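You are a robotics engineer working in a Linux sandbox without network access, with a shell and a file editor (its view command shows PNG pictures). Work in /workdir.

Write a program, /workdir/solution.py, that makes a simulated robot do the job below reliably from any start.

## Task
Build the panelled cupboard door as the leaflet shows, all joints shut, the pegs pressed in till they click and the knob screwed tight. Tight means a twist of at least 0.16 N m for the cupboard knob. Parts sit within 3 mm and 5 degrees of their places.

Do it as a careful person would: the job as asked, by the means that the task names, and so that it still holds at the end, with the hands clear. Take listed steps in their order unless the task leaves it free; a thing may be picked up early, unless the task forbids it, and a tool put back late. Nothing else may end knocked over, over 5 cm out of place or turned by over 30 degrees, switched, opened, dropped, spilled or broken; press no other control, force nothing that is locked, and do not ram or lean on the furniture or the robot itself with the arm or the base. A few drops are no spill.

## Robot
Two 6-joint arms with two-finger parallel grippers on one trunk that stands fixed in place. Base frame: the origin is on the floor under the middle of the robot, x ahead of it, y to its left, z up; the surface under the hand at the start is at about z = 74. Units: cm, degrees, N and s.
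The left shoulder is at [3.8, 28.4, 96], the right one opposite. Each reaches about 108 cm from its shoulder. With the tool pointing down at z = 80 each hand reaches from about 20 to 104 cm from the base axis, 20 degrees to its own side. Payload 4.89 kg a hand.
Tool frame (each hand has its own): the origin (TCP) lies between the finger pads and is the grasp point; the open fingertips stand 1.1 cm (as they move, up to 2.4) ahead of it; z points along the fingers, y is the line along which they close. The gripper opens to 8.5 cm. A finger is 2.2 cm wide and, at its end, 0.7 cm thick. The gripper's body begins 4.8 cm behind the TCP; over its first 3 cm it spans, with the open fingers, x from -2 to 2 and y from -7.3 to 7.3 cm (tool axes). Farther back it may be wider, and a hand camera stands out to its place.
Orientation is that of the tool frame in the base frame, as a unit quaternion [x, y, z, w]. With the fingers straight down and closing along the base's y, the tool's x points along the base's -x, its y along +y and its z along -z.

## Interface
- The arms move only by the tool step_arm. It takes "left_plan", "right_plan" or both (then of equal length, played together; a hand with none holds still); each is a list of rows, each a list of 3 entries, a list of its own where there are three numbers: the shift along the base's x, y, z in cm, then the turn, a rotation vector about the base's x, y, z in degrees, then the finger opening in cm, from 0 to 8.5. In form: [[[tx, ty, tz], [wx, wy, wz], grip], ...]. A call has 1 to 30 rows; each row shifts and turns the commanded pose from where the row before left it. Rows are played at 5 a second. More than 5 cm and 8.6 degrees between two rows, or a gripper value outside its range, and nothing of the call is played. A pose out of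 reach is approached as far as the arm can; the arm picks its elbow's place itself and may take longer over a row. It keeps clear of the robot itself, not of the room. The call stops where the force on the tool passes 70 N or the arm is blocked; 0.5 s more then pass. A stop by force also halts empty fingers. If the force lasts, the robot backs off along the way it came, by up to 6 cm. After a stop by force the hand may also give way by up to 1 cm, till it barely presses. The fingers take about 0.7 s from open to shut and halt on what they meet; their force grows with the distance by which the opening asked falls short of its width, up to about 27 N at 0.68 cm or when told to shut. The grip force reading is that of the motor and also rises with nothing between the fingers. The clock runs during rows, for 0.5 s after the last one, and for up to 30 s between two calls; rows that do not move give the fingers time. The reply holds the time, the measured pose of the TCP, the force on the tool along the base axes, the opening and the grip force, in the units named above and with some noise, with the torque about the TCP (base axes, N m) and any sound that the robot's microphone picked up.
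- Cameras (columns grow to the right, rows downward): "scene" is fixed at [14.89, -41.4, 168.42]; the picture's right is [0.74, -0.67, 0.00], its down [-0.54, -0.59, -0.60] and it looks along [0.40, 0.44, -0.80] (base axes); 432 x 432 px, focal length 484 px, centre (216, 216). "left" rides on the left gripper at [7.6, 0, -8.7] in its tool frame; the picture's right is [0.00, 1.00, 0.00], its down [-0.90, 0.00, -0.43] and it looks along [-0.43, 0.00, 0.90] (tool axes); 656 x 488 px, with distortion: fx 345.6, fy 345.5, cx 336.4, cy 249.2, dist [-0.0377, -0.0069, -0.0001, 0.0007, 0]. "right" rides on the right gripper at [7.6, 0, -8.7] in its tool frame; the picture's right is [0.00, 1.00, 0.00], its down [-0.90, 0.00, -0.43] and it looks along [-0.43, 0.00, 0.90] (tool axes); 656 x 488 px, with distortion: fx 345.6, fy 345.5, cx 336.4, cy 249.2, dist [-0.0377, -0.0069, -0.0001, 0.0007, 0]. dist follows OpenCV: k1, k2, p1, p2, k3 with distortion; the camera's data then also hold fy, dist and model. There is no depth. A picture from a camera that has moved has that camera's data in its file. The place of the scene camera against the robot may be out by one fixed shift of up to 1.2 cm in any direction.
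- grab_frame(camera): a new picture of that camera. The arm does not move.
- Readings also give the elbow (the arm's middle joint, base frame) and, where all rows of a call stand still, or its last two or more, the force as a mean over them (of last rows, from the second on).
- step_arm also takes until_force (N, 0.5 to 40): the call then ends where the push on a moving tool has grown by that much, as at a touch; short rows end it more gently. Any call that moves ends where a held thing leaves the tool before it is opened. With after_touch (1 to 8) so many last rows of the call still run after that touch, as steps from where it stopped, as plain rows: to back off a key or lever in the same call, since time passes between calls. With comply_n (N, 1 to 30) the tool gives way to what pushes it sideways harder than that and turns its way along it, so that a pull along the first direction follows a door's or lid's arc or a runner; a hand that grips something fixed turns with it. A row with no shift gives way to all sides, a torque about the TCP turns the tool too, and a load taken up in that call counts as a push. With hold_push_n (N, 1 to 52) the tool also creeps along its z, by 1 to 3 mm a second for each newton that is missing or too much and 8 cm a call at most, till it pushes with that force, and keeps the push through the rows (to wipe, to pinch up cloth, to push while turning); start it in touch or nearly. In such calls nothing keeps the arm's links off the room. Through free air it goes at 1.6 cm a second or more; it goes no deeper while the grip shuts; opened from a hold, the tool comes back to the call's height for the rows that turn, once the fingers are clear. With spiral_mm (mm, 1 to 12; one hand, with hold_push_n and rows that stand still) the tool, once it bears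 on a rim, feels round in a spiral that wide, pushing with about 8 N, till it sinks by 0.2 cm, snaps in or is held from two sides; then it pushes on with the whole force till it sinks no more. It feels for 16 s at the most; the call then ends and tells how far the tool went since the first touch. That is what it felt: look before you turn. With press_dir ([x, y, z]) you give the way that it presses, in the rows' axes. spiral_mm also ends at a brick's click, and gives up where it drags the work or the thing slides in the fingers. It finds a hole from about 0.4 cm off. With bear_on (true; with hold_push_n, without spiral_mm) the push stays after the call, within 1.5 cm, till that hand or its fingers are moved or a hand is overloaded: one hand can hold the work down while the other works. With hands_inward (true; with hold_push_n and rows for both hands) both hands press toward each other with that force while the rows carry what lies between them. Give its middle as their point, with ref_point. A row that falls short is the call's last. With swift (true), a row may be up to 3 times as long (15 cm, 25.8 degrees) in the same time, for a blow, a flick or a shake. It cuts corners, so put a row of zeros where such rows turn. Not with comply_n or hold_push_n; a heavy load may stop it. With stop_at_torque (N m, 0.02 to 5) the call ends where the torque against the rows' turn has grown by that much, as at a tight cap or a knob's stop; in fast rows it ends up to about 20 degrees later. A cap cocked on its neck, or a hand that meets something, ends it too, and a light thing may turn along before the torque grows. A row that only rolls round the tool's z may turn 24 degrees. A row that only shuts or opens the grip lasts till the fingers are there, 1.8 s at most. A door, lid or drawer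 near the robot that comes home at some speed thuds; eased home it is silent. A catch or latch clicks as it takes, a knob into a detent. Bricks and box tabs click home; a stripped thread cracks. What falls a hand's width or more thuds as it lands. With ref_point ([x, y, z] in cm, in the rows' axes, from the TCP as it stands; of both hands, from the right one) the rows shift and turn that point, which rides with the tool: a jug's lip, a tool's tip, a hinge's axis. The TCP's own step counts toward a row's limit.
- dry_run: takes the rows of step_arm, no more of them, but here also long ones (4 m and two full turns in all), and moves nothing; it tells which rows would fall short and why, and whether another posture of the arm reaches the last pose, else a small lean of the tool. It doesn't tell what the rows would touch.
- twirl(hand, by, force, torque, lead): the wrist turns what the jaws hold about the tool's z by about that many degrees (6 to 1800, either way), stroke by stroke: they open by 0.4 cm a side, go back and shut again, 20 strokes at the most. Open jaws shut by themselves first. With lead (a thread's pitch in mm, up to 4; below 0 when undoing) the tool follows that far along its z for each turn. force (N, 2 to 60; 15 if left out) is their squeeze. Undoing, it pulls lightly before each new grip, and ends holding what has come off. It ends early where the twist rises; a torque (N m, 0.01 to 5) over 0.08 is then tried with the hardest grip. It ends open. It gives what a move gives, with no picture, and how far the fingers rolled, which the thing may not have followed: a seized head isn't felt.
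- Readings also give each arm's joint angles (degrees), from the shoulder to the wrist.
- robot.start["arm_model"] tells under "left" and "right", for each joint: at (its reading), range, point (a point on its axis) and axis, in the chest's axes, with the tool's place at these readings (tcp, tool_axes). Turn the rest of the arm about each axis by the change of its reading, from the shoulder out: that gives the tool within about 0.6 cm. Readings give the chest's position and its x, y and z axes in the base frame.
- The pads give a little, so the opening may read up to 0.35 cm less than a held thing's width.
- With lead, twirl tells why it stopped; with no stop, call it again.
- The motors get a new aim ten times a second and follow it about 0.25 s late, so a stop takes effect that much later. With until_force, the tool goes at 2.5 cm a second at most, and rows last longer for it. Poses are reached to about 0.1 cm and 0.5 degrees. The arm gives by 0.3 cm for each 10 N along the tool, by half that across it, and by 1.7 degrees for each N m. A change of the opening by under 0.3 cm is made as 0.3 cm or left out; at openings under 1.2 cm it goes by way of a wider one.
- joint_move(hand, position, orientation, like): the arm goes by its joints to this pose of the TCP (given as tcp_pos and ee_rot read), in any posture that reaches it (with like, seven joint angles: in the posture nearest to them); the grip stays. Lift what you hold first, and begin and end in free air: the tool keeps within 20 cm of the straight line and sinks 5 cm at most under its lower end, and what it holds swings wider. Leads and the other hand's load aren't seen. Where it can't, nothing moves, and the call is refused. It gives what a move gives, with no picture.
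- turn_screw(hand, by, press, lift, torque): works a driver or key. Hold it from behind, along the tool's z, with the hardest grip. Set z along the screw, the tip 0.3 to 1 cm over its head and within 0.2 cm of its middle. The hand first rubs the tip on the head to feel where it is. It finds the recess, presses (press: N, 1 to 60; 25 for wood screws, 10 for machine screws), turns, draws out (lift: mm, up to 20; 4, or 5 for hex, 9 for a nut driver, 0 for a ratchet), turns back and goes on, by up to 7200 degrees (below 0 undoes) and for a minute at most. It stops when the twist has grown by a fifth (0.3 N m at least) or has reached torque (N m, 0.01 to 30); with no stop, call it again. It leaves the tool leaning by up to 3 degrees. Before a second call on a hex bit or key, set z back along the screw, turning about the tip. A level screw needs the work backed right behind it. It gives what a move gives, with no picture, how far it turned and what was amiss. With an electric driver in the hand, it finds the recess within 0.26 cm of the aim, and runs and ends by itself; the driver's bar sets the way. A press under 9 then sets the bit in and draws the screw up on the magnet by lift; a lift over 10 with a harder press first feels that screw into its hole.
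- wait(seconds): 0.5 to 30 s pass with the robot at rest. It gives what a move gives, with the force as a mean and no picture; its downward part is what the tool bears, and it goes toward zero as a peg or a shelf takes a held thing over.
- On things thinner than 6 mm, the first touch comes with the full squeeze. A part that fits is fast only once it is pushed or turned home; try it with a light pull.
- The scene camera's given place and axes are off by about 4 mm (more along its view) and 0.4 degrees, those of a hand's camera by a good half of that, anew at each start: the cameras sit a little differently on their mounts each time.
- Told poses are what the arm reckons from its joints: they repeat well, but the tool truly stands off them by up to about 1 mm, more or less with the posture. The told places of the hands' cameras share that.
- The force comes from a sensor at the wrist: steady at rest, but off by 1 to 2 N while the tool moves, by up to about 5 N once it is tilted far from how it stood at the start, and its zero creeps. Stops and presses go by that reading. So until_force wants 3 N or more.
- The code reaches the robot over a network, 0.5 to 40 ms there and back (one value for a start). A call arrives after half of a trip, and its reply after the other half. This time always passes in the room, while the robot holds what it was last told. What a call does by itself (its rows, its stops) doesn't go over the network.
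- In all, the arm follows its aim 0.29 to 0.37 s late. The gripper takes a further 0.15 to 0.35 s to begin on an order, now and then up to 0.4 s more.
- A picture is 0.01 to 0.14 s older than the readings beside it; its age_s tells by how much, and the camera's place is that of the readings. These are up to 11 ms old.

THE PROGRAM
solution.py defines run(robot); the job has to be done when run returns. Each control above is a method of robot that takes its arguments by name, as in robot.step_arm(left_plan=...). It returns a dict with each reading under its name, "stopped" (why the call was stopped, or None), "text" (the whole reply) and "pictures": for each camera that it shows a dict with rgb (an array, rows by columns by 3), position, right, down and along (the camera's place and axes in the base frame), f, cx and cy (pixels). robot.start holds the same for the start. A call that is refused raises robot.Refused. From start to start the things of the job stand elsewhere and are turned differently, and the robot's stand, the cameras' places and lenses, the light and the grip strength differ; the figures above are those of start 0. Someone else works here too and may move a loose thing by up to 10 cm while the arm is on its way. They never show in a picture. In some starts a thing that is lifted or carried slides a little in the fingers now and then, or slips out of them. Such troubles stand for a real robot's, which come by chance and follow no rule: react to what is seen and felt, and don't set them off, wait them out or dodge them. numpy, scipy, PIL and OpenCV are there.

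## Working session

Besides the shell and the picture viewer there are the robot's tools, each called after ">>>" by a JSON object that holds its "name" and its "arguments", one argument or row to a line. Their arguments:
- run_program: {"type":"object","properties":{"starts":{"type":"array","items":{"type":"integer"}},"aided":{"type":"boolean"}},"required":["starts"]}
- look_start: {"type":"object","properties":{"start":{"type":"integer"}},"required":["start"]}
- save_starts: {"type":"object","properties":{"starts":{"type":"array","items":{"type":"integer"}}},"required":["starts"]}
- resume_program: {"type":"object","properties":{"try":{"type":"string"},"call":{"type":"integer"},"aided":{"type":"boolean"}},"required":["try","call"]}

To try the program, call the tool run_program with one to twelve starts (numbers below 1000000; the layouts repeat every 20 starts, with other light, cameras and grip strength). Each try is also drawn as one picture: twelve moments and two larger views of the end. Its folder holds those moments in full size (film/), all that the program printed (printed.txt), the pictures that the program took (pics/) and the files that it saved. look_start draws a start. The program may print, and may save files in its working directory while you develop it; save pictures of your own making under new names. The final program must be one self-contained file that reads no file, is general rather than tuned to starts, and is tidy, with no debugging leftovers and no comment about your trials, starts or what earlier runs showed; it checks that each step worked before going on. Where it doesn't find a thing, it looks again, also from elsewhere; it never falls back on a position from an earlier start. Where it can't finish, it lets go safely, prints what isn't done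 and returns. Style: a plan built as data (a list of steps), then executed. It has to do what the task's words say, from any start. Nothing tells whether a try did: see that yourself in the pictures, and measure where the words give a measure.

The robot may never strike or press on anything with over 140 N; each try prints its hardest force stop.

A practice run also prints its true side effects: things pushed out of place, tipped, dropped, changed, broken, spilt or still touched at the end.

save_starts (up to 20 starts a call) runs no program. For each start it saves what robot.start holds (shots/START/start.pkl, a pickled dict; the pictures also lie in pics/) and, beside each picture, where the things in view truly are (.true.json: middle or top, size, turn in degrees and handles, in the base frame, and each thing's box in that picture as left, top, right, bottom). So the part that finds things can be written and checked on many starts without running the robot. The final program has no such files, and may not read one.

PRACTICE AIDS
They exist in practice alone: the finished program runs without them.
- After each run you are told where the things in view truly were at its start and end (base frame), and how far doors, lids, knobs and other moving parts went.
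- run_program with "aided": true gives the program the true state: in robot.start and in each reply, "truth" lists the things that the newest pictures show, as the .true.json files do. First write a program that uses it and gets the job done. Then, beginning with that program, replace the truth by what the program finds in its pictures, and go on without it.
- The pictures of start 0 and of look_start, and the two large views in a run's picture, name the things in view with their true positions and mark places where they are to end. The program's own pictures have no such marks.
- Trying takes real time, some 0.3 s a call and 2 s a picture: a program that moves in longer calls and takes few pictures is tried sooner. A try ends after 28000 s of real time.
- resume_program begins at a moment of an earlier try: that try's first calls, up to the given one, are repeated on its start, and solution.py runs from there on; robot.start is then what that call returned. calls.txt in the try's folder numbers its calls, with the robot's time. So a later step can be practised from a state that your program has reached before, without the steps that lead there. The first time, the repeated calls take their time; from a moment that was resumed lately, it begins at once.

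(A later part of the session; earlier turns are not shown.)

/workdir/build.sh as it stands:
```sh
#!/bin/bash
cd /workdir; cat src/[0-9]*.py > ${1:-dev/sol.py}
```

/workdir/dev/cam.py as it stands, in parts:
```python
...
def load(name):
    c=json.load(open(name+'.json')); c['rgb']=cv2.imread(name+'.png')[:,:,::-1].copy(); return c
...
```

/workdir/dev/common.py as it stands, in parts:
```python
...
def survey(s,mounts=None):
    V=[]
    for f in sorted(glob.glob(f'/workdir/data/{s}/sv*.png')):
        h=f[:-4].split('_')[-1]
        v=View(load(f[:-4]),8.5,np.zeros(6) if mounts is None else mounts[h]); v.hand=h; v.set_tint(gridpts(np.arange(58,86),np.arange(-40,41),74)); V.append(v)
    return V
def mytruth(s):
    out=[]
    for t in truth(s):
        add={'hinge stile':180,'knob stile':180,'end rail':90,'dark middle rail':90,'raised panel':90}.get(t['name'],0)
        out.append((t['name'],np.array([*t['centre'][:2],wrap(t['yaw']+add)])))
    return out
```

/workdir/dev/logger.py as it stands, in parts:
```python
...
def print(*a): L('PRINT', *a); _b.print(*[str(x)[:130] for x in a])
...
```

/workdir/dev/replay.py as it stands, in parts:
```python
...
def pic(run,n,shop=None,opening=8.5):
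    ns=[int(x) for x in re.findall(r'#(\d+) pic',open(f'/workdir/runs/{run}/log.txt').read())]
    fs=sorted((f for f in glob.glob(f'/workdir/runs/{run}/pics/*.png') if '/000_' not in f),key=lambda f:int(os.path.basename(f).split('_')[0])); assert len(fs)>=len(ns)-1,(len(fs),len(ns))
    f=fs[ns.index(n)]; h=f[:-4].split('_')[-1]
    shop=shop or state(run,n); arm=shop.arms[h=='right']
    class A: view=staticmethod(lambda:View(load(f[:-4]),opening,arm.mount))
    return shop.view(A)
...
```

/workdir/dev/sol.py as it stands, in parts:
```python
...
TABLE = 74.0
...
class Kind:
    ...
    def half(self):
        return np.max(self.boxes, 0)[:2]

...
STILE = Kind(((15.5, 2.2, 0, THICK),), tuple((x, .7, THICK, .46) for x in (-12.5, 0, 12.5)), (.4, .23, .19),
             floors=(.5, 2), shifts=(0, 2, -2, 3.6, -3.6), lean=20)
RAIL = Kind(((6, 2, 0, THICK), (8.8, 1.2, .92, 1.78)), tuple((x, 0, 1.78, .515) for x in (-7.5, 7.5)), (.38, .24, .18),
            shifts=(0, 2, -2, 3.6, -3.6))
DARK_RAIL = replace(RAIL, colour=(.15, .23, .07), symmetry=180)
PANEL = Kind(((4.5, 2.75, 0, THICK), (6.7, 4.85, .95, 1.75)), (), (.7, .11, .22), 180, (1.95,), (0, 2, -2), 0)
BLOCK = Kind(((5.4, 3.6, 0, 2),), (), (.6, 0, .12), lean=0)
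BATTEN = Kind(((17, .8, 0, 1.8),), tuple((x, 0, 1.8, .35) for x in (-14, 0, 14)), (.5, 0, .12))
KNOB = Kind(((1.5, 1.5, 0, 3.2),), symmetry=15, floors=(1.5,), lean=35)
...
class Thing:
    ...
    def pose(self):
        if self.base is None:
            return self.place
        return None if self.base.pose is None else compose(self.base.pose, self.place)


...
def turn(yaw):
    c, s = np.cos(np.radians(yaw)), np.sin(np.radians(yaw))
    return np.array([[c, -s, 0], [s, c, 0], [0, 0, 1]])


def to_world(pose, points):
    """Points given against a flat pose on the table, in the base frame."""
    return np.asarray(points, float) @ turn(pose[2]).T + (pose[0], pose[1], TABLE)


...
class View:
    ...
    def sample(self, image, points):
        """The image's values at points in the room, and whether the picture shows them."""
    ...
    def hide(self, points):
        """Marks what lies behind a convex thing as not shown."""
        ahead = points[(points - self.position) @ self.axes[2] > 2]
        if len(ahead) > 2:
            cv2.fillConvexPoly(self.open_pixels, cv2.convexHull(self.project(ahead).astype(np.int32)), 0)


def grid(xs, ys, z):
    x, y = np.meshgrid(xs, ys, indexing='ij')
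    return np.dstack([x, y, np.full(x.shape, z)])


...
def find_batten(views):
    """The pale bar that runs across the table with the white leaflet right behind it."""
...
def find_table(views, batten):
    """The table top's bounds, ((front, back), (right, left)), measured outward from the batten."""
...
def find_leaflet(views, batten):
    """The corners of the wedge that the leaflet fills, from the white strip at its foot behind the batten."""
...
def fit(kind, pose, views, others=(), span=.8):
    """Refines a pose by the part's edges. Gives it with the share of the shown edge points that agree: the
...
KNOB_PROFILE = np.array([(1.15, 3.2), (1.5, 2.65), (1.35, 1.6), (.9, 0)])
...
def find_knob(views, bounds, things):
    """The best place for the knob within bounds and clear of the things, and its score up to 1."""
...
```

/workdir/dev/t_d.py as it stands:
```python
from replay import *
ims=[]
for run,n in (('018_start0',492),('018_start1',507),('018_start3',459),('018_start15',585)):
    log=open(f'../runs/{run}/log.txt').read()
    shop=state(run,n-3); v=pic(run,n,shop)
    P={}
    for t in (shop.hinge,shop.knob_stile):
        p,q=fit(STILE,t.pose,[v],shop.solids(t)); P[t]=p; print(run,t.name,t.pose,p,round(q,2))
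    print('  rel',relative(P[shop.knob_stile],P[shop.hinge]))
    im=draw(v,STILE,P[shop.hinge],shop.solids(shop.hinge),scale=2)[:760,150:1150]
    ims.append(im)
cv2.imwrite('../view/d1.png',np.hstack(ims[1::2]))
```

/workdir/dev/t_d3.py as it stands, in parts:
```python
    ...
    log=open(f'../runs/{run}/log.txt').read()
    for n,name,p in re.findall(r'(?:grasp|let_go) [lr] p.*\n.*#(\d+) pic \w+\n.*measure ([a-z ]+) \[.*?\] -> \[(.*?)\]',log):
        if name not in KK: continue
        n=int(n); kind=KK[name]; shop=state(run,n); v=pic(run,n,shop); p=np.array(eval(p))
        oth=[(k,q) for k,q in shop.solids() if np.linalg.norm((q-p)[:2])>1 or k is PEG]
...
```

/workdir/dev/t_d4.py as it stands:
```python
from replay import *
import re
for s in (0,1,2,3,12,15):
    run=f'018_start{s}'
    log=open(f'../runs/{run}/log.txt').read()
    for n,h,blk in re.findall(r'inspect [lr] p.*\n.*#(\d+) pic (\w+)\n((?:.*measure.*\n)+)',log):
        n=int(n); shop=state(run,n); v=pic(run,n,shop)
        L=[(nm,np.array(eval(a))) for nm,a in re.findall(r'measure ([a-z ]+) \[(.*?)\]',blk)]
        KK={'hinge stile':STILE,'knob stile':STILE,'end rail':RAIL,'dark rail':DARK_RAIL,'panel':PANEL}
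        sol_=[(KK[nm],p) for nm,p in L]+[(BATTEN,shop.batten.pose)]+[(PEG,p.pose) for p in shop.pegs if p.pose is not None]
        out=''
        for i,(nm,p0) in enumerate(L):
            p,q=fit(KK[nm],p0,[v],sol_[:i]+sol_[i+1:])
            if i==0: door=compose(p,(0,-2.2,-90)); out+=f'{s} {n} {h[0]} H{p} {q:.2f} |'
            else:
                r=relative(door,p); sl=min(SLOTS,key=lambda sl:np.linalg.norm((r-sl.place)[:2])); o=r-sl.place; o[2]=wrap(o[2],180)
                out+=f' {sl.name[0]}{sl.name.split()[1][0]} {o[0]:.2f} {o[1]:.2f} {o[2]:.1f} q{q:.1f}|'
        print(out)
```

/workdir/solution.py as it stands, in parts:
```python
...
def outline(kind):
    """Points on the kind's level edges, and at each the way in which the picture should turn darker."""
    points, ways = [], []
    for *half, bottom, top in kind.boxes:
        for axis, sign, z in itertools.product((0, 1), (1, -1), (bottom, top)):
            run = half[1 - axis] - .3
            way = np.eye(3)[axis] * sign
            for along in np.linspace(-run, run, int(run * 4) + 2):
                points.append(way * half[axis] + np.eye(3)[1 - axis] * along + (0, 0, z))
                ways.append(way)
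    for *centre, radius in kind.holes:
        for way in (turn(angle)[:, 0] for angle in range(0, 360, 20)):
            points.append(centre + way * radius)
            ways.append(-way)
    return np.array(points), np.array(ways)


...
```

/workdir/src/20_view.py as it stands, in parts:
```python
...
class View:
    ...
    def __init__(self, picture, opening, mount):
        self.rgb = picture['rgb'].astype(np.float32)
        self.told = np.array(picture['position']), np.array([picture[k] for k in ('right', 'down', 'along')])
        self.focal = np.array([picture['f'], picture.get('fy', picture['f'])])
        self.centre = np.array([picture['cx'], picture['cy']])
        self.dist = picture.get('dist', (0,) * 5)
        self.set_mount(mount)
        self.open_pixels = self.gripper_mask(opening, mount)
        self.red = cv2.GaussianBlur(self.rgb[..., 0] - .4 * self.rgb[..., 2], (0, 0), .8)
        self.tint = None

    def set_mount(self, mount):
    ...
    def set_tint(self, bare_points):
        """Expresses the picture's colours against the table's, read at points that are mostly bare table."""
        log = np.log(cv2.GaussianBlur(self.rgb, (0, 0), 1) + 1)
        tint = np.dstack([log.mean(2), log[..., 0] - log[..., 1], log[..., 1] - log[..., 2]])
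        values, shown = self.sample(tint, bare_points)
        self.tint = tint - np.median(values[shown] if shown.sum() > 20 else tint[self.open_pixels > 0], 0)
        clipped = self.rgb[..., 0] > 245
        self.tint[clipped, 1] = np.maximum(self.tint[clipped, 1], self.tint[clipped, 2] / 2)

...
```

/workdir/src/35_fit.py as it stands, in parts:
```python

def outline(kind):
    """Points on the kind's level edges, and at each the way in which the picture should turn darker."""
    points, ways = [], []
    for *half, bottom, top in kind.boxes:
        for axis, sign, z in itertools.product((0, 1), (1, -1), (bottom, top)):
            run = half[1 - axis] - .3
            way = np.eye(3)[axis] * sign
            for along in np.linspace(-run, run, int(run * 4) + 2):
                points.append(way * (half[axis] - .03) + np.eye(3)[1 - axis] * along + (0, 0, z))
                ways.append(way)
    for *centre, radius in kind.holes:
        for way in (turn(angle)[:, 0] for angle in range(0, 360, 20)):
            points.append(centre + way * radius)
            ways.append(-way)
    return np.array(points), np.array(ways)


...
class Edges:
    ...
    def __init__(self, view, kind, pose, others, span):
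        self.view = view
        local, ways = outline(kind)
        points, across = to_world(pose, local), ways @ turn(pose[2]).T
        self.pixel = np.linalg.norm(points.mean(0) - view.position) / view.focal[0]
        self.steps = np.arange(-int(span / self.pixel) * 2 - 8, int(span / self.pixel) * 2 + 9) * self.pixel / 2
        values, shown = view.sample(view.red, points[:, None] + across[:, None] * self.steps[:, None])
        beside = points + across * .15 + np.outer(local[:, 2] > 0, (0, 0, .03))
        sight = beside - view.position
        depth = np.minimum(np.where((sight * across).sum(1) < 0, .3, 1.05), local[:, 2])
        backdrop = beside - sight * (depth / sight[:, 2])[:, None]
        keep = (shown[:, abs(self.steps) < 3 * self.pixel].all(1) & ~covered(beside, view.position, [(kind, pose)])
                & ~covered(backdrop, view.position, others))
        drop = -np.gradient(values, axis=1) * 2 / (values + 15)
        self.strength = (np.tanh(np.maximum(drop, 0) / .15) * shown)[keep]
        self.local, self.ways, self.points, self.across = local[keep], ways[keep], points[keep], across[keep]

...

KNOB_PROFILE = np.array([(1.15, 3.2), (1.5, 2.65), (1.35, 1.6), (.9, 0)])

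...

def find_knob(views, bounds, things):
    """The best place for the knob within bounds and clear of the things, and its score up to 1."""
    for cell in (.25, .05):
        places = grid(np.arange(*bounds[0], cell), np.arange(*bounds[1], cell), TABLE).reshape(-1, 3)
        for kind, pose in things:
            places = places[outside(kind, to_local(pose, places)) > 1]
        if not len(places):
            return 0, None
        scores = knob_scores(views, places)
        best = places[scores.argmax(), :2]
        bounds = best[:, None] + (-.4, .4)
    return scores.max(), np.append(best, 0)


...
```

View /workdir/view/d1.png

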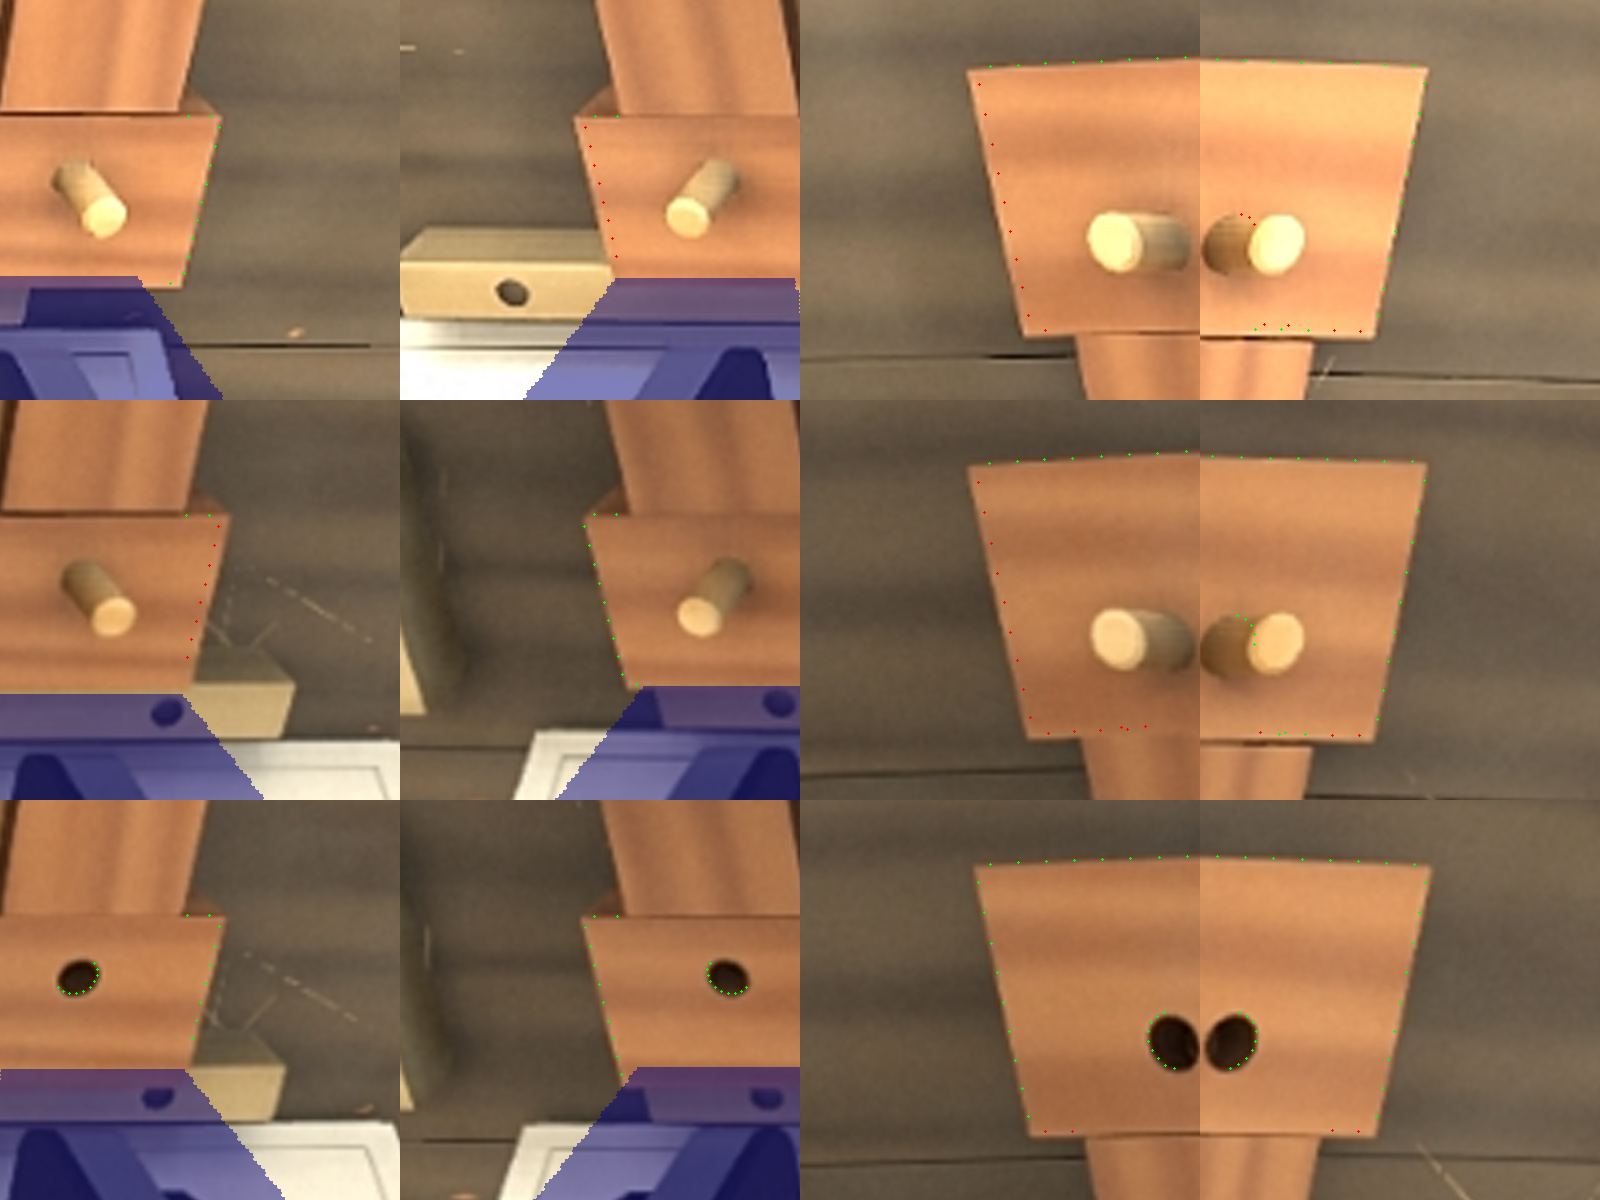

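```bash
cd /workdir; python3 - <<'E'
s=open('src/35_fit.py').read()
s=s.replace("points.append(way * (half[axis] - .03) + np.eye(3)[1 - axis] * along + (0, 0, z))","points.append(way * half[axis] + np.eye(3)[1 - axis] * along + (0, 0, z))")
s=s.replace("        points, across = to_world(pose, local), ways @ turn(pose[2]).T\n","        local = local + ways * BLOOM\n        points, across = to_world(pose, local), ways @ turn(pose[2]).T\n")
s=s.replace("\n\ndef outline(kind):","\n\nBLOOM = .035  # how far beyond its true place a bright edge shows\n\n\ndef outline(kind):")
open('src/35_fit.py','w').write(s)
E
./build.sh; cd dev; OMP_NUM_THREADS=1 python3 t_d.py; OMP_NUM_THREADS=1 python3 t_d4.py | cut -c1-175 | awk 'NR%3==0'; cat t_cal.py | head -40
```

```text
018_start0 hinge stile [79.42  7.48 90.22] [79.34  7.57 89.99] 0.8
018_start0 knob stile [ 62.96   7.58 -89.69] [ 62.86   7.67 -89.49] 0.82
  rel [  0.24  16.48 179.48]
018_start1 hinge stile [84.49 16.48 89.81] [84.17 16.47 90.94] 0.81
018_start1 knob stile [ 67.93  16.34 -89.88] [ 67.83  16.16 -88.62] 0.74
  rel [  0.09  16.35 179.56]
018_start3 hinge stile [79.54  1.63 90.21] [79.58  1.74 90.41] 0.81
018_start3 knob stile [ 63.12   1.66 -90.02] [ 63.05   1.72 -89.11] 0.83
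  rel [  0.24  16.52 179.52]
018_start15 hinge stile [84.57  5.47 90.1 ] [84.36  5.39 90.53] 0.81
018_start15 knob stile [ 68.14   5.55 -89.91] [ 67.84   5.35 -88.99] 0.72
  rel [  0.25  16.51 179.52]
0 183 r H[79.42  7.28 90.21] 0.52 | rr 0.03 0.04 -0.1 q0.9| lr 0.01 -0.01 0.1 q0.8|
0 269 l H[79.43  7.39 89.89] 0.81 | lp 0.09 0.08 0.1 q0.9| mr -0.01 0.07 -0.2 q0.9| rr -0.00 -0.11 0.5 q0.9| lr -0.02 -0.04 0.1 q0.9|
0 492 r H[79.34  7.57 90.  ] 0.80 | ks -0.08 0.10 0.5 q0.8| lp 0.08 -0.01 -0.0 q0.8| rp 0.08 0.03 -0.3 q0.8| mr 0.08 -0.12 0.2 q0.0| rr -0.67 0.04 -0.3 q0.0| lr 0.86 0.02 -0.1
1 201 l H[84.5  16.56 90.13] 0.93 | rr 0.01 0.00 0.2 q0.8| lr 0.02 0.04 0.0 q0.9|
1 269 l H[84.49 16.56 90.07] 0.92 | lp 0.13 -0.03 0.0 q0.9| mr 0.02 -0.09 0.5 q0.9| rr 0.02 -0.02 0.3 q0.8| lr 0.02 0.02 0.2 q0.9|
1 316 l H[84.54 16.56 90.12] 0.90 | ks 0.03 -0.01 0.0 q0.9| rp 0.13 -0.05 -0.1 q0.8| lp 0.13 -0.02 -0.0 q0.8| mr -0.06 0.06 -0.1 q0.0| rr -0.86 -0.04 -0.0 q0.0| lr 0.93 0.05 0
2 136 l H[69.41 -0.08 89.74] 0.87 |
2 213 r H[69.55 -0.05 90.11] 0.93 | rr -0.01 0.00 0.1 q0.9| lr -0.05 0.04 0.1 q0.9|
2 272 l H[69.39 -0.06 89.62] 0.92 | lp 0.15 0.07 0.1 q0.9| mr 0.04 -0.05 0.2 q0.9| rr 0.03 -0.06 0.4 q0.7| lr -0.01 0.19 -1.0 q0.9|
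3 97 l H[79.47  1.44 89.71] 0.61 |
3 183 r H[79.59  1.7  90.15] 0.65 | lr -0.10 -0.03 0.0 q0.8| rr 0.00 -0.05 -0.0 q0.9|
3 264 r H[79.61  1.76 90.14] 0.79 | rp 0.09 0.00 -0.2 q0.7| lp 0.05 0.08 -0.4 q0.8| mr -0.04 0.13 -0.3 q0.8| lr -0.07 0.00 0.2 q0.9| rr 0.02 -0.08 0.0 q0.9|
12 82 l H[89.38  3.23 90.  ] 0.84 |
12 168 r H[89.5   3.31 90.19] 0.93 | rr -0.01 -0.04 0.2 q0.9| lr -0.03 0.03 0.1 q0.9|
12 274 r H[89.53  3.27 90.16] 0.82 | rp 0.10 -0.18 -0.0 q0.9| lp 0.07 0.05 0.4 q0.9| mr -0.04 -0.03 -0.2 q0.8| rr -0.04 -0.19 0.7 q0.9| lr -0.05 0.08 0.2 q0.9|
15 179 r H[84.64  5.54 90.09] 0.87 | lr -0.04 0.01 -0.2 q0.7|
15 244 l H[84.36  5.6  89.7 ] 0.91 | lp 0.11 0.00 0.1 q0.9| mr 0.01 -0.05 0.2 q0.9| lr -0.03 0.05 -0.1 q0.9| rr 0.01 0.00 0.1 q0.8|
15 585 r H[84.36  5.39 90.53] 0.81 | ks -0.11 0.11 0.5 q0.8| lp 0.08 0.07 0.0 q0.8| rp 0.05 0.05 -0.7 q0.8| mr 0.21 0.14 -0.4 q0.0| lr 1.02 0.05 -0.2 q0.0| rr -0.40 0.03 -0.3 
from common import *
import pickle
KS={'hinge stile':STILE,'knob stile':STILE,'end rail':RAIL,'dark middle rail':DARK_RAIL,'raised panel':PANEL,'joint peg block':BLOCK}
np.set_printoptions(suppress=True,linewidth=200)
for s in map(int,sys.argv[1:]):
    T=[(KS[n],p) for n,p in mytruth(s) if n in KS]; M={}; line=f'{s}'
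    for h in SIDE:
        V=[View(load(f'/workdir/data/{s}/cal{k}_{h}'),8.5,np.zeros(6)) for k in range(8)]
        c=np.mean([v.position for v in V],0)[:2]
        near=[t for t in T if np.hypot(*(t[1][:2]-c))<22]
        m=calibrate(V,near); M[h]=np.zeros(6) if m is None else m; line+=f' {h[0]} {None if m is None else m.round(2)}'
    pickle.dump(M,open(f'/workdir/data/mount{s}.pkl','wb'))
    V=survey(s,M); bat=find_batten(V); B=find_table(V,bat); L=find_leaflet(V,bat)
    for v in V: v.hide(L)
    F=[(k,fit(k,p,V)[0]) for k,p in T]; E=np.array([f[1]-t[1] for f,t in zip(F,T)])
    t0=time.time(); sc,p=find_knob(V,B+(1,-1),F+[(BATTEN,bat)]); tp=[p for n,p in mytruth(s) if 'cupboard' in n][0]; t1=time.time()-t0
    sc2,p2=find_knob(V,B+(1,-1),F+[(BATTEN,bat),(KNOB,tp)])
    print(line,'| err',abs(E).max(0).round(2),'| knob',round(sc,2),(p-tp)[:2].round(2),round(sc2,2),round(t1,1),flush=True)
```

```bash
cd /workdir/dev; cat common.py; cat > t_k2.py <<'E'
from replay import *
import re
def ring_scores(views, places, soft=.06):
    ways = np.array([turn(angle)[:, 0] for angle in range(0, 360, 15)])
    total, count = np.zeros((2, len(places), len(ways)))
    for view in views:
        tint = np.log(cv2.GaussianBlur(view.rgb, (0, 0), .8) + 3)
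        step = 1.2*np.linalg.norm(places.mean(0) + (0,0,3) - view.position) / view.focal[0]
        for r,z in KNOB_PROFILE[:2]:
            ring = places[:, None] + ways * r + (0, 0, z)
            (a, shown), (b, _) = (view.sample(tint, ring + ways * s) for s in (step, -step))
            total += np.tanh(np.linalg.norm(a - b, axis=-1) / 1.7 / soft) * shown
            count += shown
    scores = total / (count + .3)
    return scores.mean(1) - scores.std(1) / 2
for s in (0,1,2,3,15):
    run=f'018_start{s}'
    log=open(f'../runs/{run}/log.txt').read()
    for n,p,rest in re.findall(r'(?:grasp|let_go) [lr] p.*\n.*#(\d+) pic \w+\n.*measure knob \[(.*?)\] -> (.*)',log):
        n=int(n); p=np.array(eval(p)); v=pic(run,n)
        out=f'{s} {n} {p[:2]}'
        for f in (knob_scores,ring_scores,lambda v,p:ring_scores(v,p,.12)):
            pl=grid(np.arange(-1.5,1.5,.05)+p[0],np.arange(-1.5,1.5,.05)+p[1],TABLE).reshape(-1,3); sc=f([v],pl); b=pl[sc.argmax(),:2]
            pl=grid(np.arange(-7,7,.1)+p[0],np.arange(-7,7,.1)+p[1],TABLE).reshape(-1,3); pl=pl[np.hypot(*(pl[:,:2]-b).T)>3.2]
            pl=pl[v.sample(v.tint,pl+(0,0,3))[0][:,0]<.2]
            out+=f' | {b} {sc.max():.2f} bg {np.percentile(f([v],pl),99.5):.2f}'
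        print(out,rest[rest.find('q'):])
E
OMP_NUM_THREADS=1 python3 t_k2.py
```

```text
import sys,glob,json,time; sys.path.insert(0,'/workdir/dev')
from cam import load
from sol import *
from layouts import truth
def gridpts(xs,ys,z):
    X,Y=np.meshgrid(xs,ys,indexing='ij'); return np.dstack([X,Y,X*0+z])
def survey(s,mounts=None):
    V=[]
    for f in sorted(glob.glob(f'/workdir/data/{s}/sv*.png')):
        h=f[:-4].split('_')[-1]
        v=View(load(f[:-4]),8.5,np.zeros(6) if mounts is None else mounts[h]); v.hand=h; v.set_tint(gridpts(np.arange(58,86),np.arange(-40,41),74)); V.append(v)
    return V
def mytruth(s):
    out=[]
    for t in truth(s):
        add={'hinge stile':180,'knob stile':180,'end rail':90,'dark middle rail':90,'raised panel':90}.get(t['name'],0)
        out.append((t['name'],np.array([*t['centre'][:2],wrap(t['yaw']+add)])))
    return out
0 429 [ 91.8  -23.95] | [ 91.75 -24.25] 0.35 bg 0.08 | [ 91.9 -24.1] 0.67 bg 0.34 | [ 91.9 -24.1] 0.47 bg 0.22 q0.35 err [-0.15, 0.05] -0.0 tilt 0
1 418 [ 62.05 -22.45] | [ 62.2 -22.6] 0.28 bg 0.08 | [ 62.25 -22.6 ] 0.73 bg 0.28 | [ 62.25 -22.6 ] 0.61 bg 0.15 q0.28 
1 438 [ 62.  -22.5] | [ 61.85 -22.5 ] 0.38 bg 0.08 | [ 62.15 -22.55] 0.78 bg 0.26 | [ 62.15 -22.55] 0.64 bg 0.14 q0.38 err [-0.25, 0.0] 0.0 tilt 0
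2 152 [46.08 -9.65] | [46.03 -9.55] 0.42 bg 0.10 | [46.38 -9.55] 0.82 bg 0.30 | [46.38 -9.55] 0.73 bg 0.17 q0.43 err [-0.17, 0.05] -0.0 tilt 0
2 163 [ 60.83 -23.5 ] | [ 61.03 -23.45] 0.27 bg 0.12 | [ 61.13 -23.45] 0.77 bg 0.38 | [ 61.13 -23.45] 0.60 bg 0.25 q0.27 
2 480 [ 61.03 -23.4 ] | [ 60.53 -22.95] 0.21 bg 0.12 | [ 61.03 -23.4 ] 0.66 bg 0.34 | [ 61.03 -23.4 ] 0.46 bg 0.20 q0.21 
2 501 [ 60.98 -23.45] | [ 60.53 -22.9 ] 0.21 bg 0.13 | [ 61.18 -23.4 ] 0.66 bg 0.35 | [ 61.18 -23.4 ] 0.47 bg 0.21 q0.20 
2 522 [ 60.98 -23.4 ] | [ 60.43 -23.35] 0.26 bg 0.13 | [ 61.18 -23.4 ] 0.65 bg 0.34 | [ 61.18 -23.4 ] 0.47 bg 0.20 q0.26 
2 543 [ 61.03 -23.4 ] | [ 60.58 -22.9 ] 0.21 bg 0.13 | [ 61.18 -23.45] 0.65 bg 0.34 | [ 61.18 -23.45] 0.47 bg 0.20 q0.21 
2 564 [ 60.98 -23.4 ] | [ 60.43 -23.4 ] 0.24 bg 0.13 | [ 61.03 -23.45] 0.66 bg 0.34 | [ 61.03 -23.45] 0.49 bg 0.21 q0.24 
3 397 [ 50.82 -26.5 ] | [ 50.67 -26.55] 0.42 bg 0.13 | [ 50.92 -26.65] 0.82 bg 0.58 | [ 50.97 -26.6 ] 0.72 bg 0.40 q0.42 err [-0.13, 0.05] -0.0 tilt 0
15 411 [102.97 -20.18] | [103.02 -20.33] 0.51 bg 0.10 | [103.02 -20.33] 0.80 bg 0.44 | [103.02 -20.33] 0.73 bg 0.29 q0.52 err [0.12, -0.13] 0.0 tilt 0
15 423 [ 67.83 -17.  ] | [ 67.83 -16.85] 0.67 bg 0.12 | [ 67.88 -16.9 ] 0.87 bg 0.35 | [ 67.88 -16.95] 0.83 bg 0.23 q0.67 err [0.03, 0.05] 0.0 tilt 0
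15 425 [ 67.83 -16.85] | [ 67.28 -16.85] 0.34 bg 0.08 | [ 67.93 -16.9 ] 0.76 bg 0.34 | [ 67.98 -16.95] 0.62 bg 0.20 q0.34 err [-0.52, 0.05] 0.0 tilt 0
```

```bash
cd /workdir/dev; cat > t_k3.py <<'E'
from replay import *
import re
from scipy.optimize import minimize
ways = np.array([turn(angle)[:, 0] for angle in range(0, 360, 5)])
def sc(v,tint,c,r,z):
    step = .7*np.linalg.norm(np.array([*c,77]) - v.position) / v.focal[0]
    ring=np.array([*c,TABLE+z])+ways*r
    a,b=(v.sample(tint,ring+ways*s)[0] for s in (step,-step))
    return np.tanh(np.linalg.norm(a-b,axis=-1)/1.7/.08).mean()
for s in (0,1,2,3,15):
    run=f'018_start{s}'
    log=open(f'../runs/{run}/log.txt').read()
    for n,p,rest in re.findall(r'(?:grasp|let_go) [lr] p.*\n.*#(\d+) pic \w+\n.*measure knob \[(.*?)\] -> (.*)',log)[:3]:
        n=int(n); p=np.array(eval(p)); v=pic(run,n); tint=np.log(cv2.GaussianBlur(v.rgb,(0,0),.7)+3)
        out=f'{s} {n} cam {(v.position-[*p[:2],77]).round(0)}'
        for rs,z in ((np.arange(1.0,1.3,.025),3.2),(np.arange(1.38,1.65,.025),2.65)):
            best=max(((sc(v,tint,p[:2]+(dx,dy),r,z),dx,dy,r) for dx in np.arange(-.4,.45,.04) for dy in np.arange(-.3,.3,.04) for r in rs))
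            out+=f' | {best[0]:.2f} {p[:2]+best[1:3]} r{best[3]:.3f}'
        print(out,flush=True)
E
OMP_NUM_THREADS=1 python3 t_k3.py
```

```text
0 429 cam [-4. -7. 16.] | 0.63 [ 91.72 -24.25] r1.300 | 0.78 [ 91.96 -24.09] r1.455
1 418 cam [-5.  5. 16.] | 0.78 [ 62.21 -22.67] r1.175 | 0.92 [ 62.21 -22.59] r1.480
1 438 cam [-7. -0. 16.] | 0.80 [ 61.8 -22.6] r1.300 | 0.95 [ 62.12 -22.52] r1.455
2 152 cam [-7. -4. 16.] | 0.91 [46.28 -9.63] r1.100 | 0.97 [46.36 -9.59] r1.455
2 163 cam [-8. -0. 16.] | 0.81 [ 61.07 -23.44] r1.100 | 0.87 [ 61.15 -23.44] r1.455
2 480 cam [-8. -0. 16.] | 0.80 [ 61.07 -23.42] r1.100 | 0.77 [ 61.07 -23.5 ] r1.405
3 397 cam [-8.  0. 16.] | 0.85 [ 50.86 -26.6 ] r1.100 | 0.96 [ 50.94 -26.6 ] r1.480
15 411 cam [ 0.  0. 19.] | 0.99 [102.97 -20.32] r1.125 | 0.87 [102.93 -20.32] r1.455
15 423 cam [-0. -0. 19.] | 1.00 [ 67.87 -16.94] r1.100 | 0.97 [ 67.87 -16.94] r1.505
15 425 cam [-7. -2. 16.] | 0.80 [ 67.87 -16.95] r1.100 | 0.89 [ 67.95 -16.95] r1.455
```

```bash
cd /workdir/dev; cat > t_k4.py <<'E'
from common import *
import pickle,sol
KS={'hinge stile':STILE,'knob stile':STILE,'end rail':RAIL,'dark middle rail':DARK_RAIL,'raised panel':PANEL,'joint peg block':BLOCK}
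np.set_printoptions(suppress=True,linewidth=200)
old=sol.knob_scores
def ring_scores(views, places):
    ways = np.array([turn(angle)[:, 0] for angle in range(0, 360, 20)])
    total, count = np.zeros((2, len(places), len(ways)))
    for view in views:
        tint = np.log(cv2.GaussianBlur(view.rgb, (0, 0), .8) + 3)
        seen = np.flatnonzero(view.sample(tint, places + (0, 0, 3))[1])
        for chunk in np.array_split(seen, len(seen) // 9000 + 1):
            step = np.linalg.norm(places[chunk] - view.position, axis=1)[:, None, None] / view.focal[0]
            for r,z in ((1.1,3.2),(1.47,2.8)):
                ring = places[chunk, None] + ways * r + (0, 0, z)
                (a, shown), (b, _) = (view.sample(tint, ring + ways * s) for s in (step, -step))
                total[chunk] += np.tanh(np.linalg.norm(a - b, axis=-1) / .14) * shown
                count[chunk] += shown
    scores = total / (count + .3)
    return scores.mean(1) - scores.std(1) / 2
for s in map(int,sys.argv[1:]):
    T=[(KS[n],p) for n,p in mytruth(s) if n in KS]; M=pickle.load(open(f'/workdir/data/mount{s}.pkl','rb'))
    V=survey(s,M); bat=find_batten(V); B=find_table(V,bat); L=find_leaflet(V,bat)
    for v in V: v.hide(L)
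    F=[(k,fit(k,p,V)[0]) for k,p in T]; E=np.array([f[1]-t[1] for f,t in zip(F,T)]); line=f'{s} fit {abs(E).max(0).round(2)}'
    tp=[p for n,p in mytruth(s) if 'cupboard' in n][0]
    for f in (old,ring_scores):
        sol.knob_scores=f
        t0=time.time(); sc,p=find_knob(V,B+(1,-1),F+[(BATTEN,bat)]); t1=time.time()-t0
        sc2,p2=find_knob(V,B+(1,-1),F+[(BATTEN,bat),(KNOB,tp)])
        line+=f' | {sc:.2f} {(p-tp)[:2].round(2)} next {sc2:.2f} {t1:.1f}s'
    print(line,flush=True)
E
export OMP_NUM_THREADS=1; python3 t_k4.py 0 1 2 3 4 5 6 7 8 9 > /tmp/a.txt & python3 t_k4.py 10 11 12 13 14 15 16 17 18 19 > /tmp/b.txt; wait; cat /tmp/a.txt /tmp/b.txt
```

```text
Traceback (most recent call last):
  File "/workdir/dev/t_k4.py", line 22, in <module>
    T=[(KS[n],p) for n,p in mytruth(s) if n in KS]; M=pickle.load(open(f'/workdir/data/mount{s}.pkl','rb'))
                            ~~~~~~~^^^
  File "/workdir/dev/common.py", line 15, in mytruth
    for t in truth(s):
             ~~~~~^^^
  File "/workdir/dev/layouts.py", line 5, in truth
    for t in json.load(open(f'shots/{s}/pics/000_{c}.true.json'))['things']:
                       ~~~~^^^^^^^^^^^^^^^^^^^^^^^^^^^^^^^^^^^^^
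FileNotFoundError: [Errno 2] No such file or directory: 'shots/10/pics/000_scene.true.json'
Traceback (most recent call last):
  File "/workdir/dev/t_k4.py", line 22, in <module>
    T=[(KS[n],p) for n,p in mytruth(s) if n in KS]; M=pickle.load(open(f'/workdir/data/mount{s}.pkl','rb'))
                            ~~~~~~~^^^
  File "/workdir/dev/common.py", line 15, in mytruth
    for t in truth(s):
             ~~~~~^^^
  File "/workdir/dev/layouts.py", line 5, in truth
    for t in json.load(open(f'shots/{s}/pics/000_{c}.true.json'))['things']:
                       ~~~~^^^^^^^^^^^^^^^^^^^^^^^^^^^^^^^^^^^^^
FileNotFoundError: [Errno 2] No such file or directory: 'shots/0/pics/000_scene.true.json'
```

```bash
cd /workdir; export OMP_NUM_THREADS=1; python3 dev/t_k4.py 0 1 2 3 4 5 6 7 8 9 > /tmp/a.txt & python3 dev/t_k4.py 10 11 12 13 14 15 16 17 18 19 > /tmp/b.txt; wait; cat /tmp/a.txt /tmp/b.txt
```

```text
0 fit [0.16 0.15 0.53] | 0.52 [-0.07  0.18] next 0.29 1.0s | 0.75 [0.08 0.13] next 0.63 1.7s
1 fit [0.12 0.1  0.4 ] | 0.63 [-0.17 -0.05] next 0.24 1.6s | 0.87 [-0.12  0.05] next 0.62 1.5s
2 fit [0.14 0.41 0.55] | 0.65 [-0.07  0.2 ] next 0.28 1.1s | 0.89 [-0.02  0.2 ] next 0.65 1.4s
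3 fit [0.07 0.1  0.38] | 0.66 [-0.07  0.05] next 0.26 1.1s | 0.83 [0.13 0.1 ] next 0.58 1.5s
4 fit [0.09 0.16 0.48] | 0.55 [-0.02  0.  ] next 0.31 1.0s | 0.80 [-0.02 -0.05] next 0.56 1.5s
5 fit [0.07 0.09 0.62] | 0.63 [0.02 0.13] next 0.24 0.9s | 0.85 [0.12 0.03] next 0.70 1.7s
6 fit [0.19 0.09 0.57] | 0.67 [-0.02  0.1 ] next 0.33 1.1s | 0.86 [0.08 0.  ] next 0.60 1.4s
7 fit [0.07 0.15 0.65] | 0.58 [-0.07  0.05] next 0.24 1.0s | 0.86 [ 0.13 -0.15] next 0.64 1.7s
8 fit [0.13 0.07 0.4 ] | 0.62 [-0.07 -0.05] next 0.32 0.9s | 0.86 [0.08 0.1 ] next 0.64 1.7s
9 fit [0.25 0.14 0.68] | 0.48 [-0.32  0.1 ] next 0.25 1.0s | 0.77 [-0.12 -0.05] next 0.60 1.6s
10 fit [0.16 0.15 0.41] | 0.62 [-0.17 -0.05] next 0.27 0.8s | 0.84 [ 0.03 -0.2 ] next 0.63 1.4s
11 fit [0.18 0.07 0.75] | 0.54 [0.02 0.  ] next 0.25 1.0s | 0.80 [ 0.02 -0.05] next 0.61 1.3s
12 fit [0.24 0.12 0.55] | 0.57 [-0.12 -0.1 ] next 0.28 1.7s | 0.82 [-0.07 -0.1 ] next 0.61 1.5s
13 fit [0.22 0.15 0.65] | 0.62 [-0.08  0.13] next 0.23 1.0s | 0.85 [0.07 0.03] next 0.65 1.6s
14 fit [0.1  0.13 0.75] | 0.45 [-0.12  0.1 ] next 0.29 1.0s | 0.73 [-0.17  0.1 ] next 0.61 1.4s
15 fit [0.09 0.11 0.62] | 0.43 [-0.17 -0.15] next 0.28 1.0s | 0.83 [ 0.08 -0.15] next 0.71 1.7s
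16 fit [0.04 0.12 0.61] | 0.59 [-0.07  0.1 ] next 0.31 0.9s | 0.89 [0.08 0.05] next 0.61 1.6s
17 fit [0.06 0.07 0.44] | 0.70 [-0.07  0.  ] next 0.25 1.0s | 0.87 [ 0.03 -0.15] next 0.57 1.8s
18 fit [0.09 0.39 0.62] | 0.52 [-0.12  0.38] next 0.23 1.0s | 0.83 [0.08 0.28] next 0.66 1.6s
19 fit [0.13 0.18 0.38] | 0.43 [-0.28  0.05] next 0.24 1.0s | 0.77 [-0.03 -0.1 ] next 0.62 1.6s
```

```bash
cd /workdir; python3 - <<'E'
s=open('src/35_fit.py').read()
old=s[s.index("KNOB_PROFILE = "):s.index("def find_knob")]
new='''KNOB_PROFILE = np.array([(1.1, 3.2), (1.47, 2.8), (1.35, 1.6), (.9, 0)])  # radius, height


def knob_scores(views, places):
    """For each place, how evenly a standing knob shows there: two sharp rings, an outline darker than the table
    and a greyer top."""
    ways = np.array([turn(angle)[:, 0] for angle in range(0, 360, 24)])
    total, count = np.zeros((2, len(places), len(ways)))
    for view in views:
        light = np.minimum(view.tint[..., 0], .5)
        warmth = np.minimum(cv2.GaussianBlur(view.tint[..., 1] + view.tint[..., 2], (0, 0), 1.5), .05)
        seen = np.flatnonzero(view.sample(light, places + (0, 0, 2.8))[1])

        def drop(image, first, second):
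            return view.sample(image, first)[0] - view.sample(image, second)[0]

        for chunk in np.array_split(seen, len(seen) // 9000 + 1):
            feet, rays = places[chunk, None], places[chunk] - view.position
            slope = rays @ ways.T / (-rays[:, 2:] - 2.8)
            widest = KNOB_PROFILE[(KNOB_PROFILE[:, 0] + slope[..., None] * KNOB_PROFILE[:, 1]).argmax(-1)]
            rim = feet + ways * widest[..., :1] + widest[..., 1:] * (0, 0, 1)
            pixel = ways * np.linalg.norm(rays, axis=1)[:, None, None] / view.focal[0]
            rings = [feet + ways * radius + (0, 0, height) for radius, height in KNOB_PROFILE[:2]]
            signs = [np.linalg.norm(drop(view.log, ring + pixel, ring - pixel), axis=-1) for ring in rings]
            signs += [drop(light, rim + ways * .3, rim - ways * .15), drop(warmth, rim + ways * .7, feet + ways * .8 + (0, 0, 3))]
            shown = view.sample(light, rim + ways * .3)[1]
            total[chunk] += np.tanh(np.array(signs) / .15).mean(0) * shown
            count[chunk] += shown
    scores = total / (count + .3)
    return scores.mean(1) - scores.std(1) / 2


'''
open('src/35_fit.py','w').write(s.replace(old,new))
s=open('src/20_view.py').read()
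s=s.replace("        self.tint = None\n","        self.log = np.log(cv2.GaussianBlur(self.rgb, (0, 0), .9) + 2)\n        self.tint = None\n")
s=s.replace('''        log = np.log(cv2.GaussianBlur(self.rgb, (0, 0), 1) + 1)
        tint = np.dstack([log.mean(2), log[..., 0] - log[..., 1], log[..., 1] - log[..., 2]])''','''        red, green, blue = np.moveaxis(self.log, -1, 0)
        tint = np.dstack([self.log.mean(2), red - green, green - blue])''')
s=s.replace("(0, 0), .9) + 2)","(0, 0), .9) + 1)")
open('src/20_view.py','w').write(s)
E
./build.sh; sed -i 's/for f in (old,ring_scores)/for f in (old,)/' dev/t_k4.py; sed -i 's/for f in (knob_scores,ring_scores,lambda v,p:ring_scores(v,p,.12))/for f in (knob_scores,)/' dev/t_k2.py
export OMP_NUM_THREADS=1; python3 dev/t_k4.py 0 1 2 3 4 5 6 7 8 9 > /tmp/a.txt & python3 dev/t_k4.py 10 11 12 13 14 15 16 17 18 19 > /tmp/b.txt; wait; cat /tmp/a.txt /tmp/b.txt; cd dev; python3 t_k2.py
```

```text
0 fit [0.16 0.15 0.53] | 0.62 [0.08 0.18] next 0.37 2.7s
1 fit [0.12 0.1  0.4 ] | 0.74 [-0.17  0.05] next 0.37 2.2s
2 fit [0.14 0.41 0.55] | 0.75 [-0.02  0.25] next 0.39 2.2s
3 fit [0.07 0.1  0.38] | 0.72 [-0.02  0.05] next 0.38 2.5s
4 fit [0.09 0.16 0.48] | 0.67 [-0.02 -0.05] next 0.39 2.9s
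5 fit [0.07 0.09 0.62] | 0.72 [-0.03  0.18] next 0.44 3.2s
6 fit [0.19 0.09 0.57] | 0.75 [-0.02  0.05] next 0.44 3.0s
7 fit [0.07 0.15 0.65] | 0.72 [-0.02 -0.05] next 0.36 2.4s
8 fit [0.13 0.07 0.4 ] | 0.72 [-0.02  0.  ] next 0.41 2.9s
9 fit [0.25 0.14 0.68] | 0.60 [-0.32  0.05] next 0.36 2.6s
10 fit [0.16 0.15 0.41] | 0.72 [-0.12  0.  ] next 0.44 2.4s
11 fit [0.18 0.07 0.75] | 0.65 [0.02 0.  ] next 0.40 2.3s
12 fit [0.24 0.12 0.55] | 0.70 [-0.12 -0.1 ] next 0.35 2.4s
13 fit [0.22 0.15 0.65] | 0.69 [-0.03  0.13] next 0.38 2.6s
14 fit [0.1  0.13 0.75] | 0.58 [-0.17  0.  ] next 0.39 2.6s
15 fit [0.09 0.11 0.62] | 0.62 [-0.02 -0.15] next 0.41 2.8s
16 fit [0.04 0.12 0.61] | 0.71 [0.02 0.1 ] next 0.41 2.6s
17 fit [0.06 0.07 0.44] | 0.78 [-0.02  0.  ] next 0.36 2.5s
18 fit [0.09 0.39 0.62] | 0.67 [0.03 0.43] next 0.36 2.6s
19 fit [0.13 0.18 0.38] | 0.55 [-0.13 -0.05] next 0.37 2.5s
0 429 [ 91.8  -23.95] | [ 91.9  -24.25] 0.42 bg 0.14 q0.35 err [-0.15, 0.05] -0.0 tilt 0
1 418 [ 62.05 -22.45] | [ 62.15 -22.5 ] 0.43 bg 0.13 q0.28 
1 438 [ 62.  -22.5] | [ 62.   -22.55] 0.47 bg 0.12 q0.38 err [-0.25, 0.0] 0.0 tilt 0
2 152 [46.08 -9.65] | [46.28 -9.65] 0.52 bg 0.11 q0.43 err [-0.17, 0.05] -0.0 tilt 0
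2 163 [ 60.83 -23.5 ] | [ 61.08 -23.45] 0.46 bg 0.18 q0.27 
2 480 [ 61.03 -23.4 ] | [ 61.08 -23.4 ] 0.41 bg 0.15 q0.21 
2 501 [ 60.98 -23.45] | [ 61.08 -23.4 ] 0.38 bg 0.15 q0.20 
2 522 [ 60.98 -23.4 ] | [ 61.08 -23.4 ] 0.41 bg 0.15 q0.26 
2 543 [ 61.03 -23.4 ] | [ 61.08 -23.4 ] 0.38 bg 0.15 q0.21 
2 564 [ 60.98 -23.4 ] | [ 61.08 -23.45] 0.42 bg 0.15 q0.24 
3 397 [ 50.82 -26.5 ] | [ 50.82 -26.6 ] 0.53 bg 0.21 q0.42 err [-0.13, 0.05] -0.0 tilt 0
15 411 [102.97 -20.18] | [102.97 -20.38] 0.59 bg 0.17 q0.52 err [0.12, -0.13] 0.0 tilt 0
15 423 [ 67.83 -17.  ] | [ 67.83 -16.9 ] 0.71 bg 0.17 q0.67 err [0.03, 0.05] 0.0 tilt 0
15 425 [ 67.83 -16.85] | [ 67.88 -16.95] 0.43 bg 0.14 q0.34 err [-0.52, 0.05] 0.0 tilt 0
```

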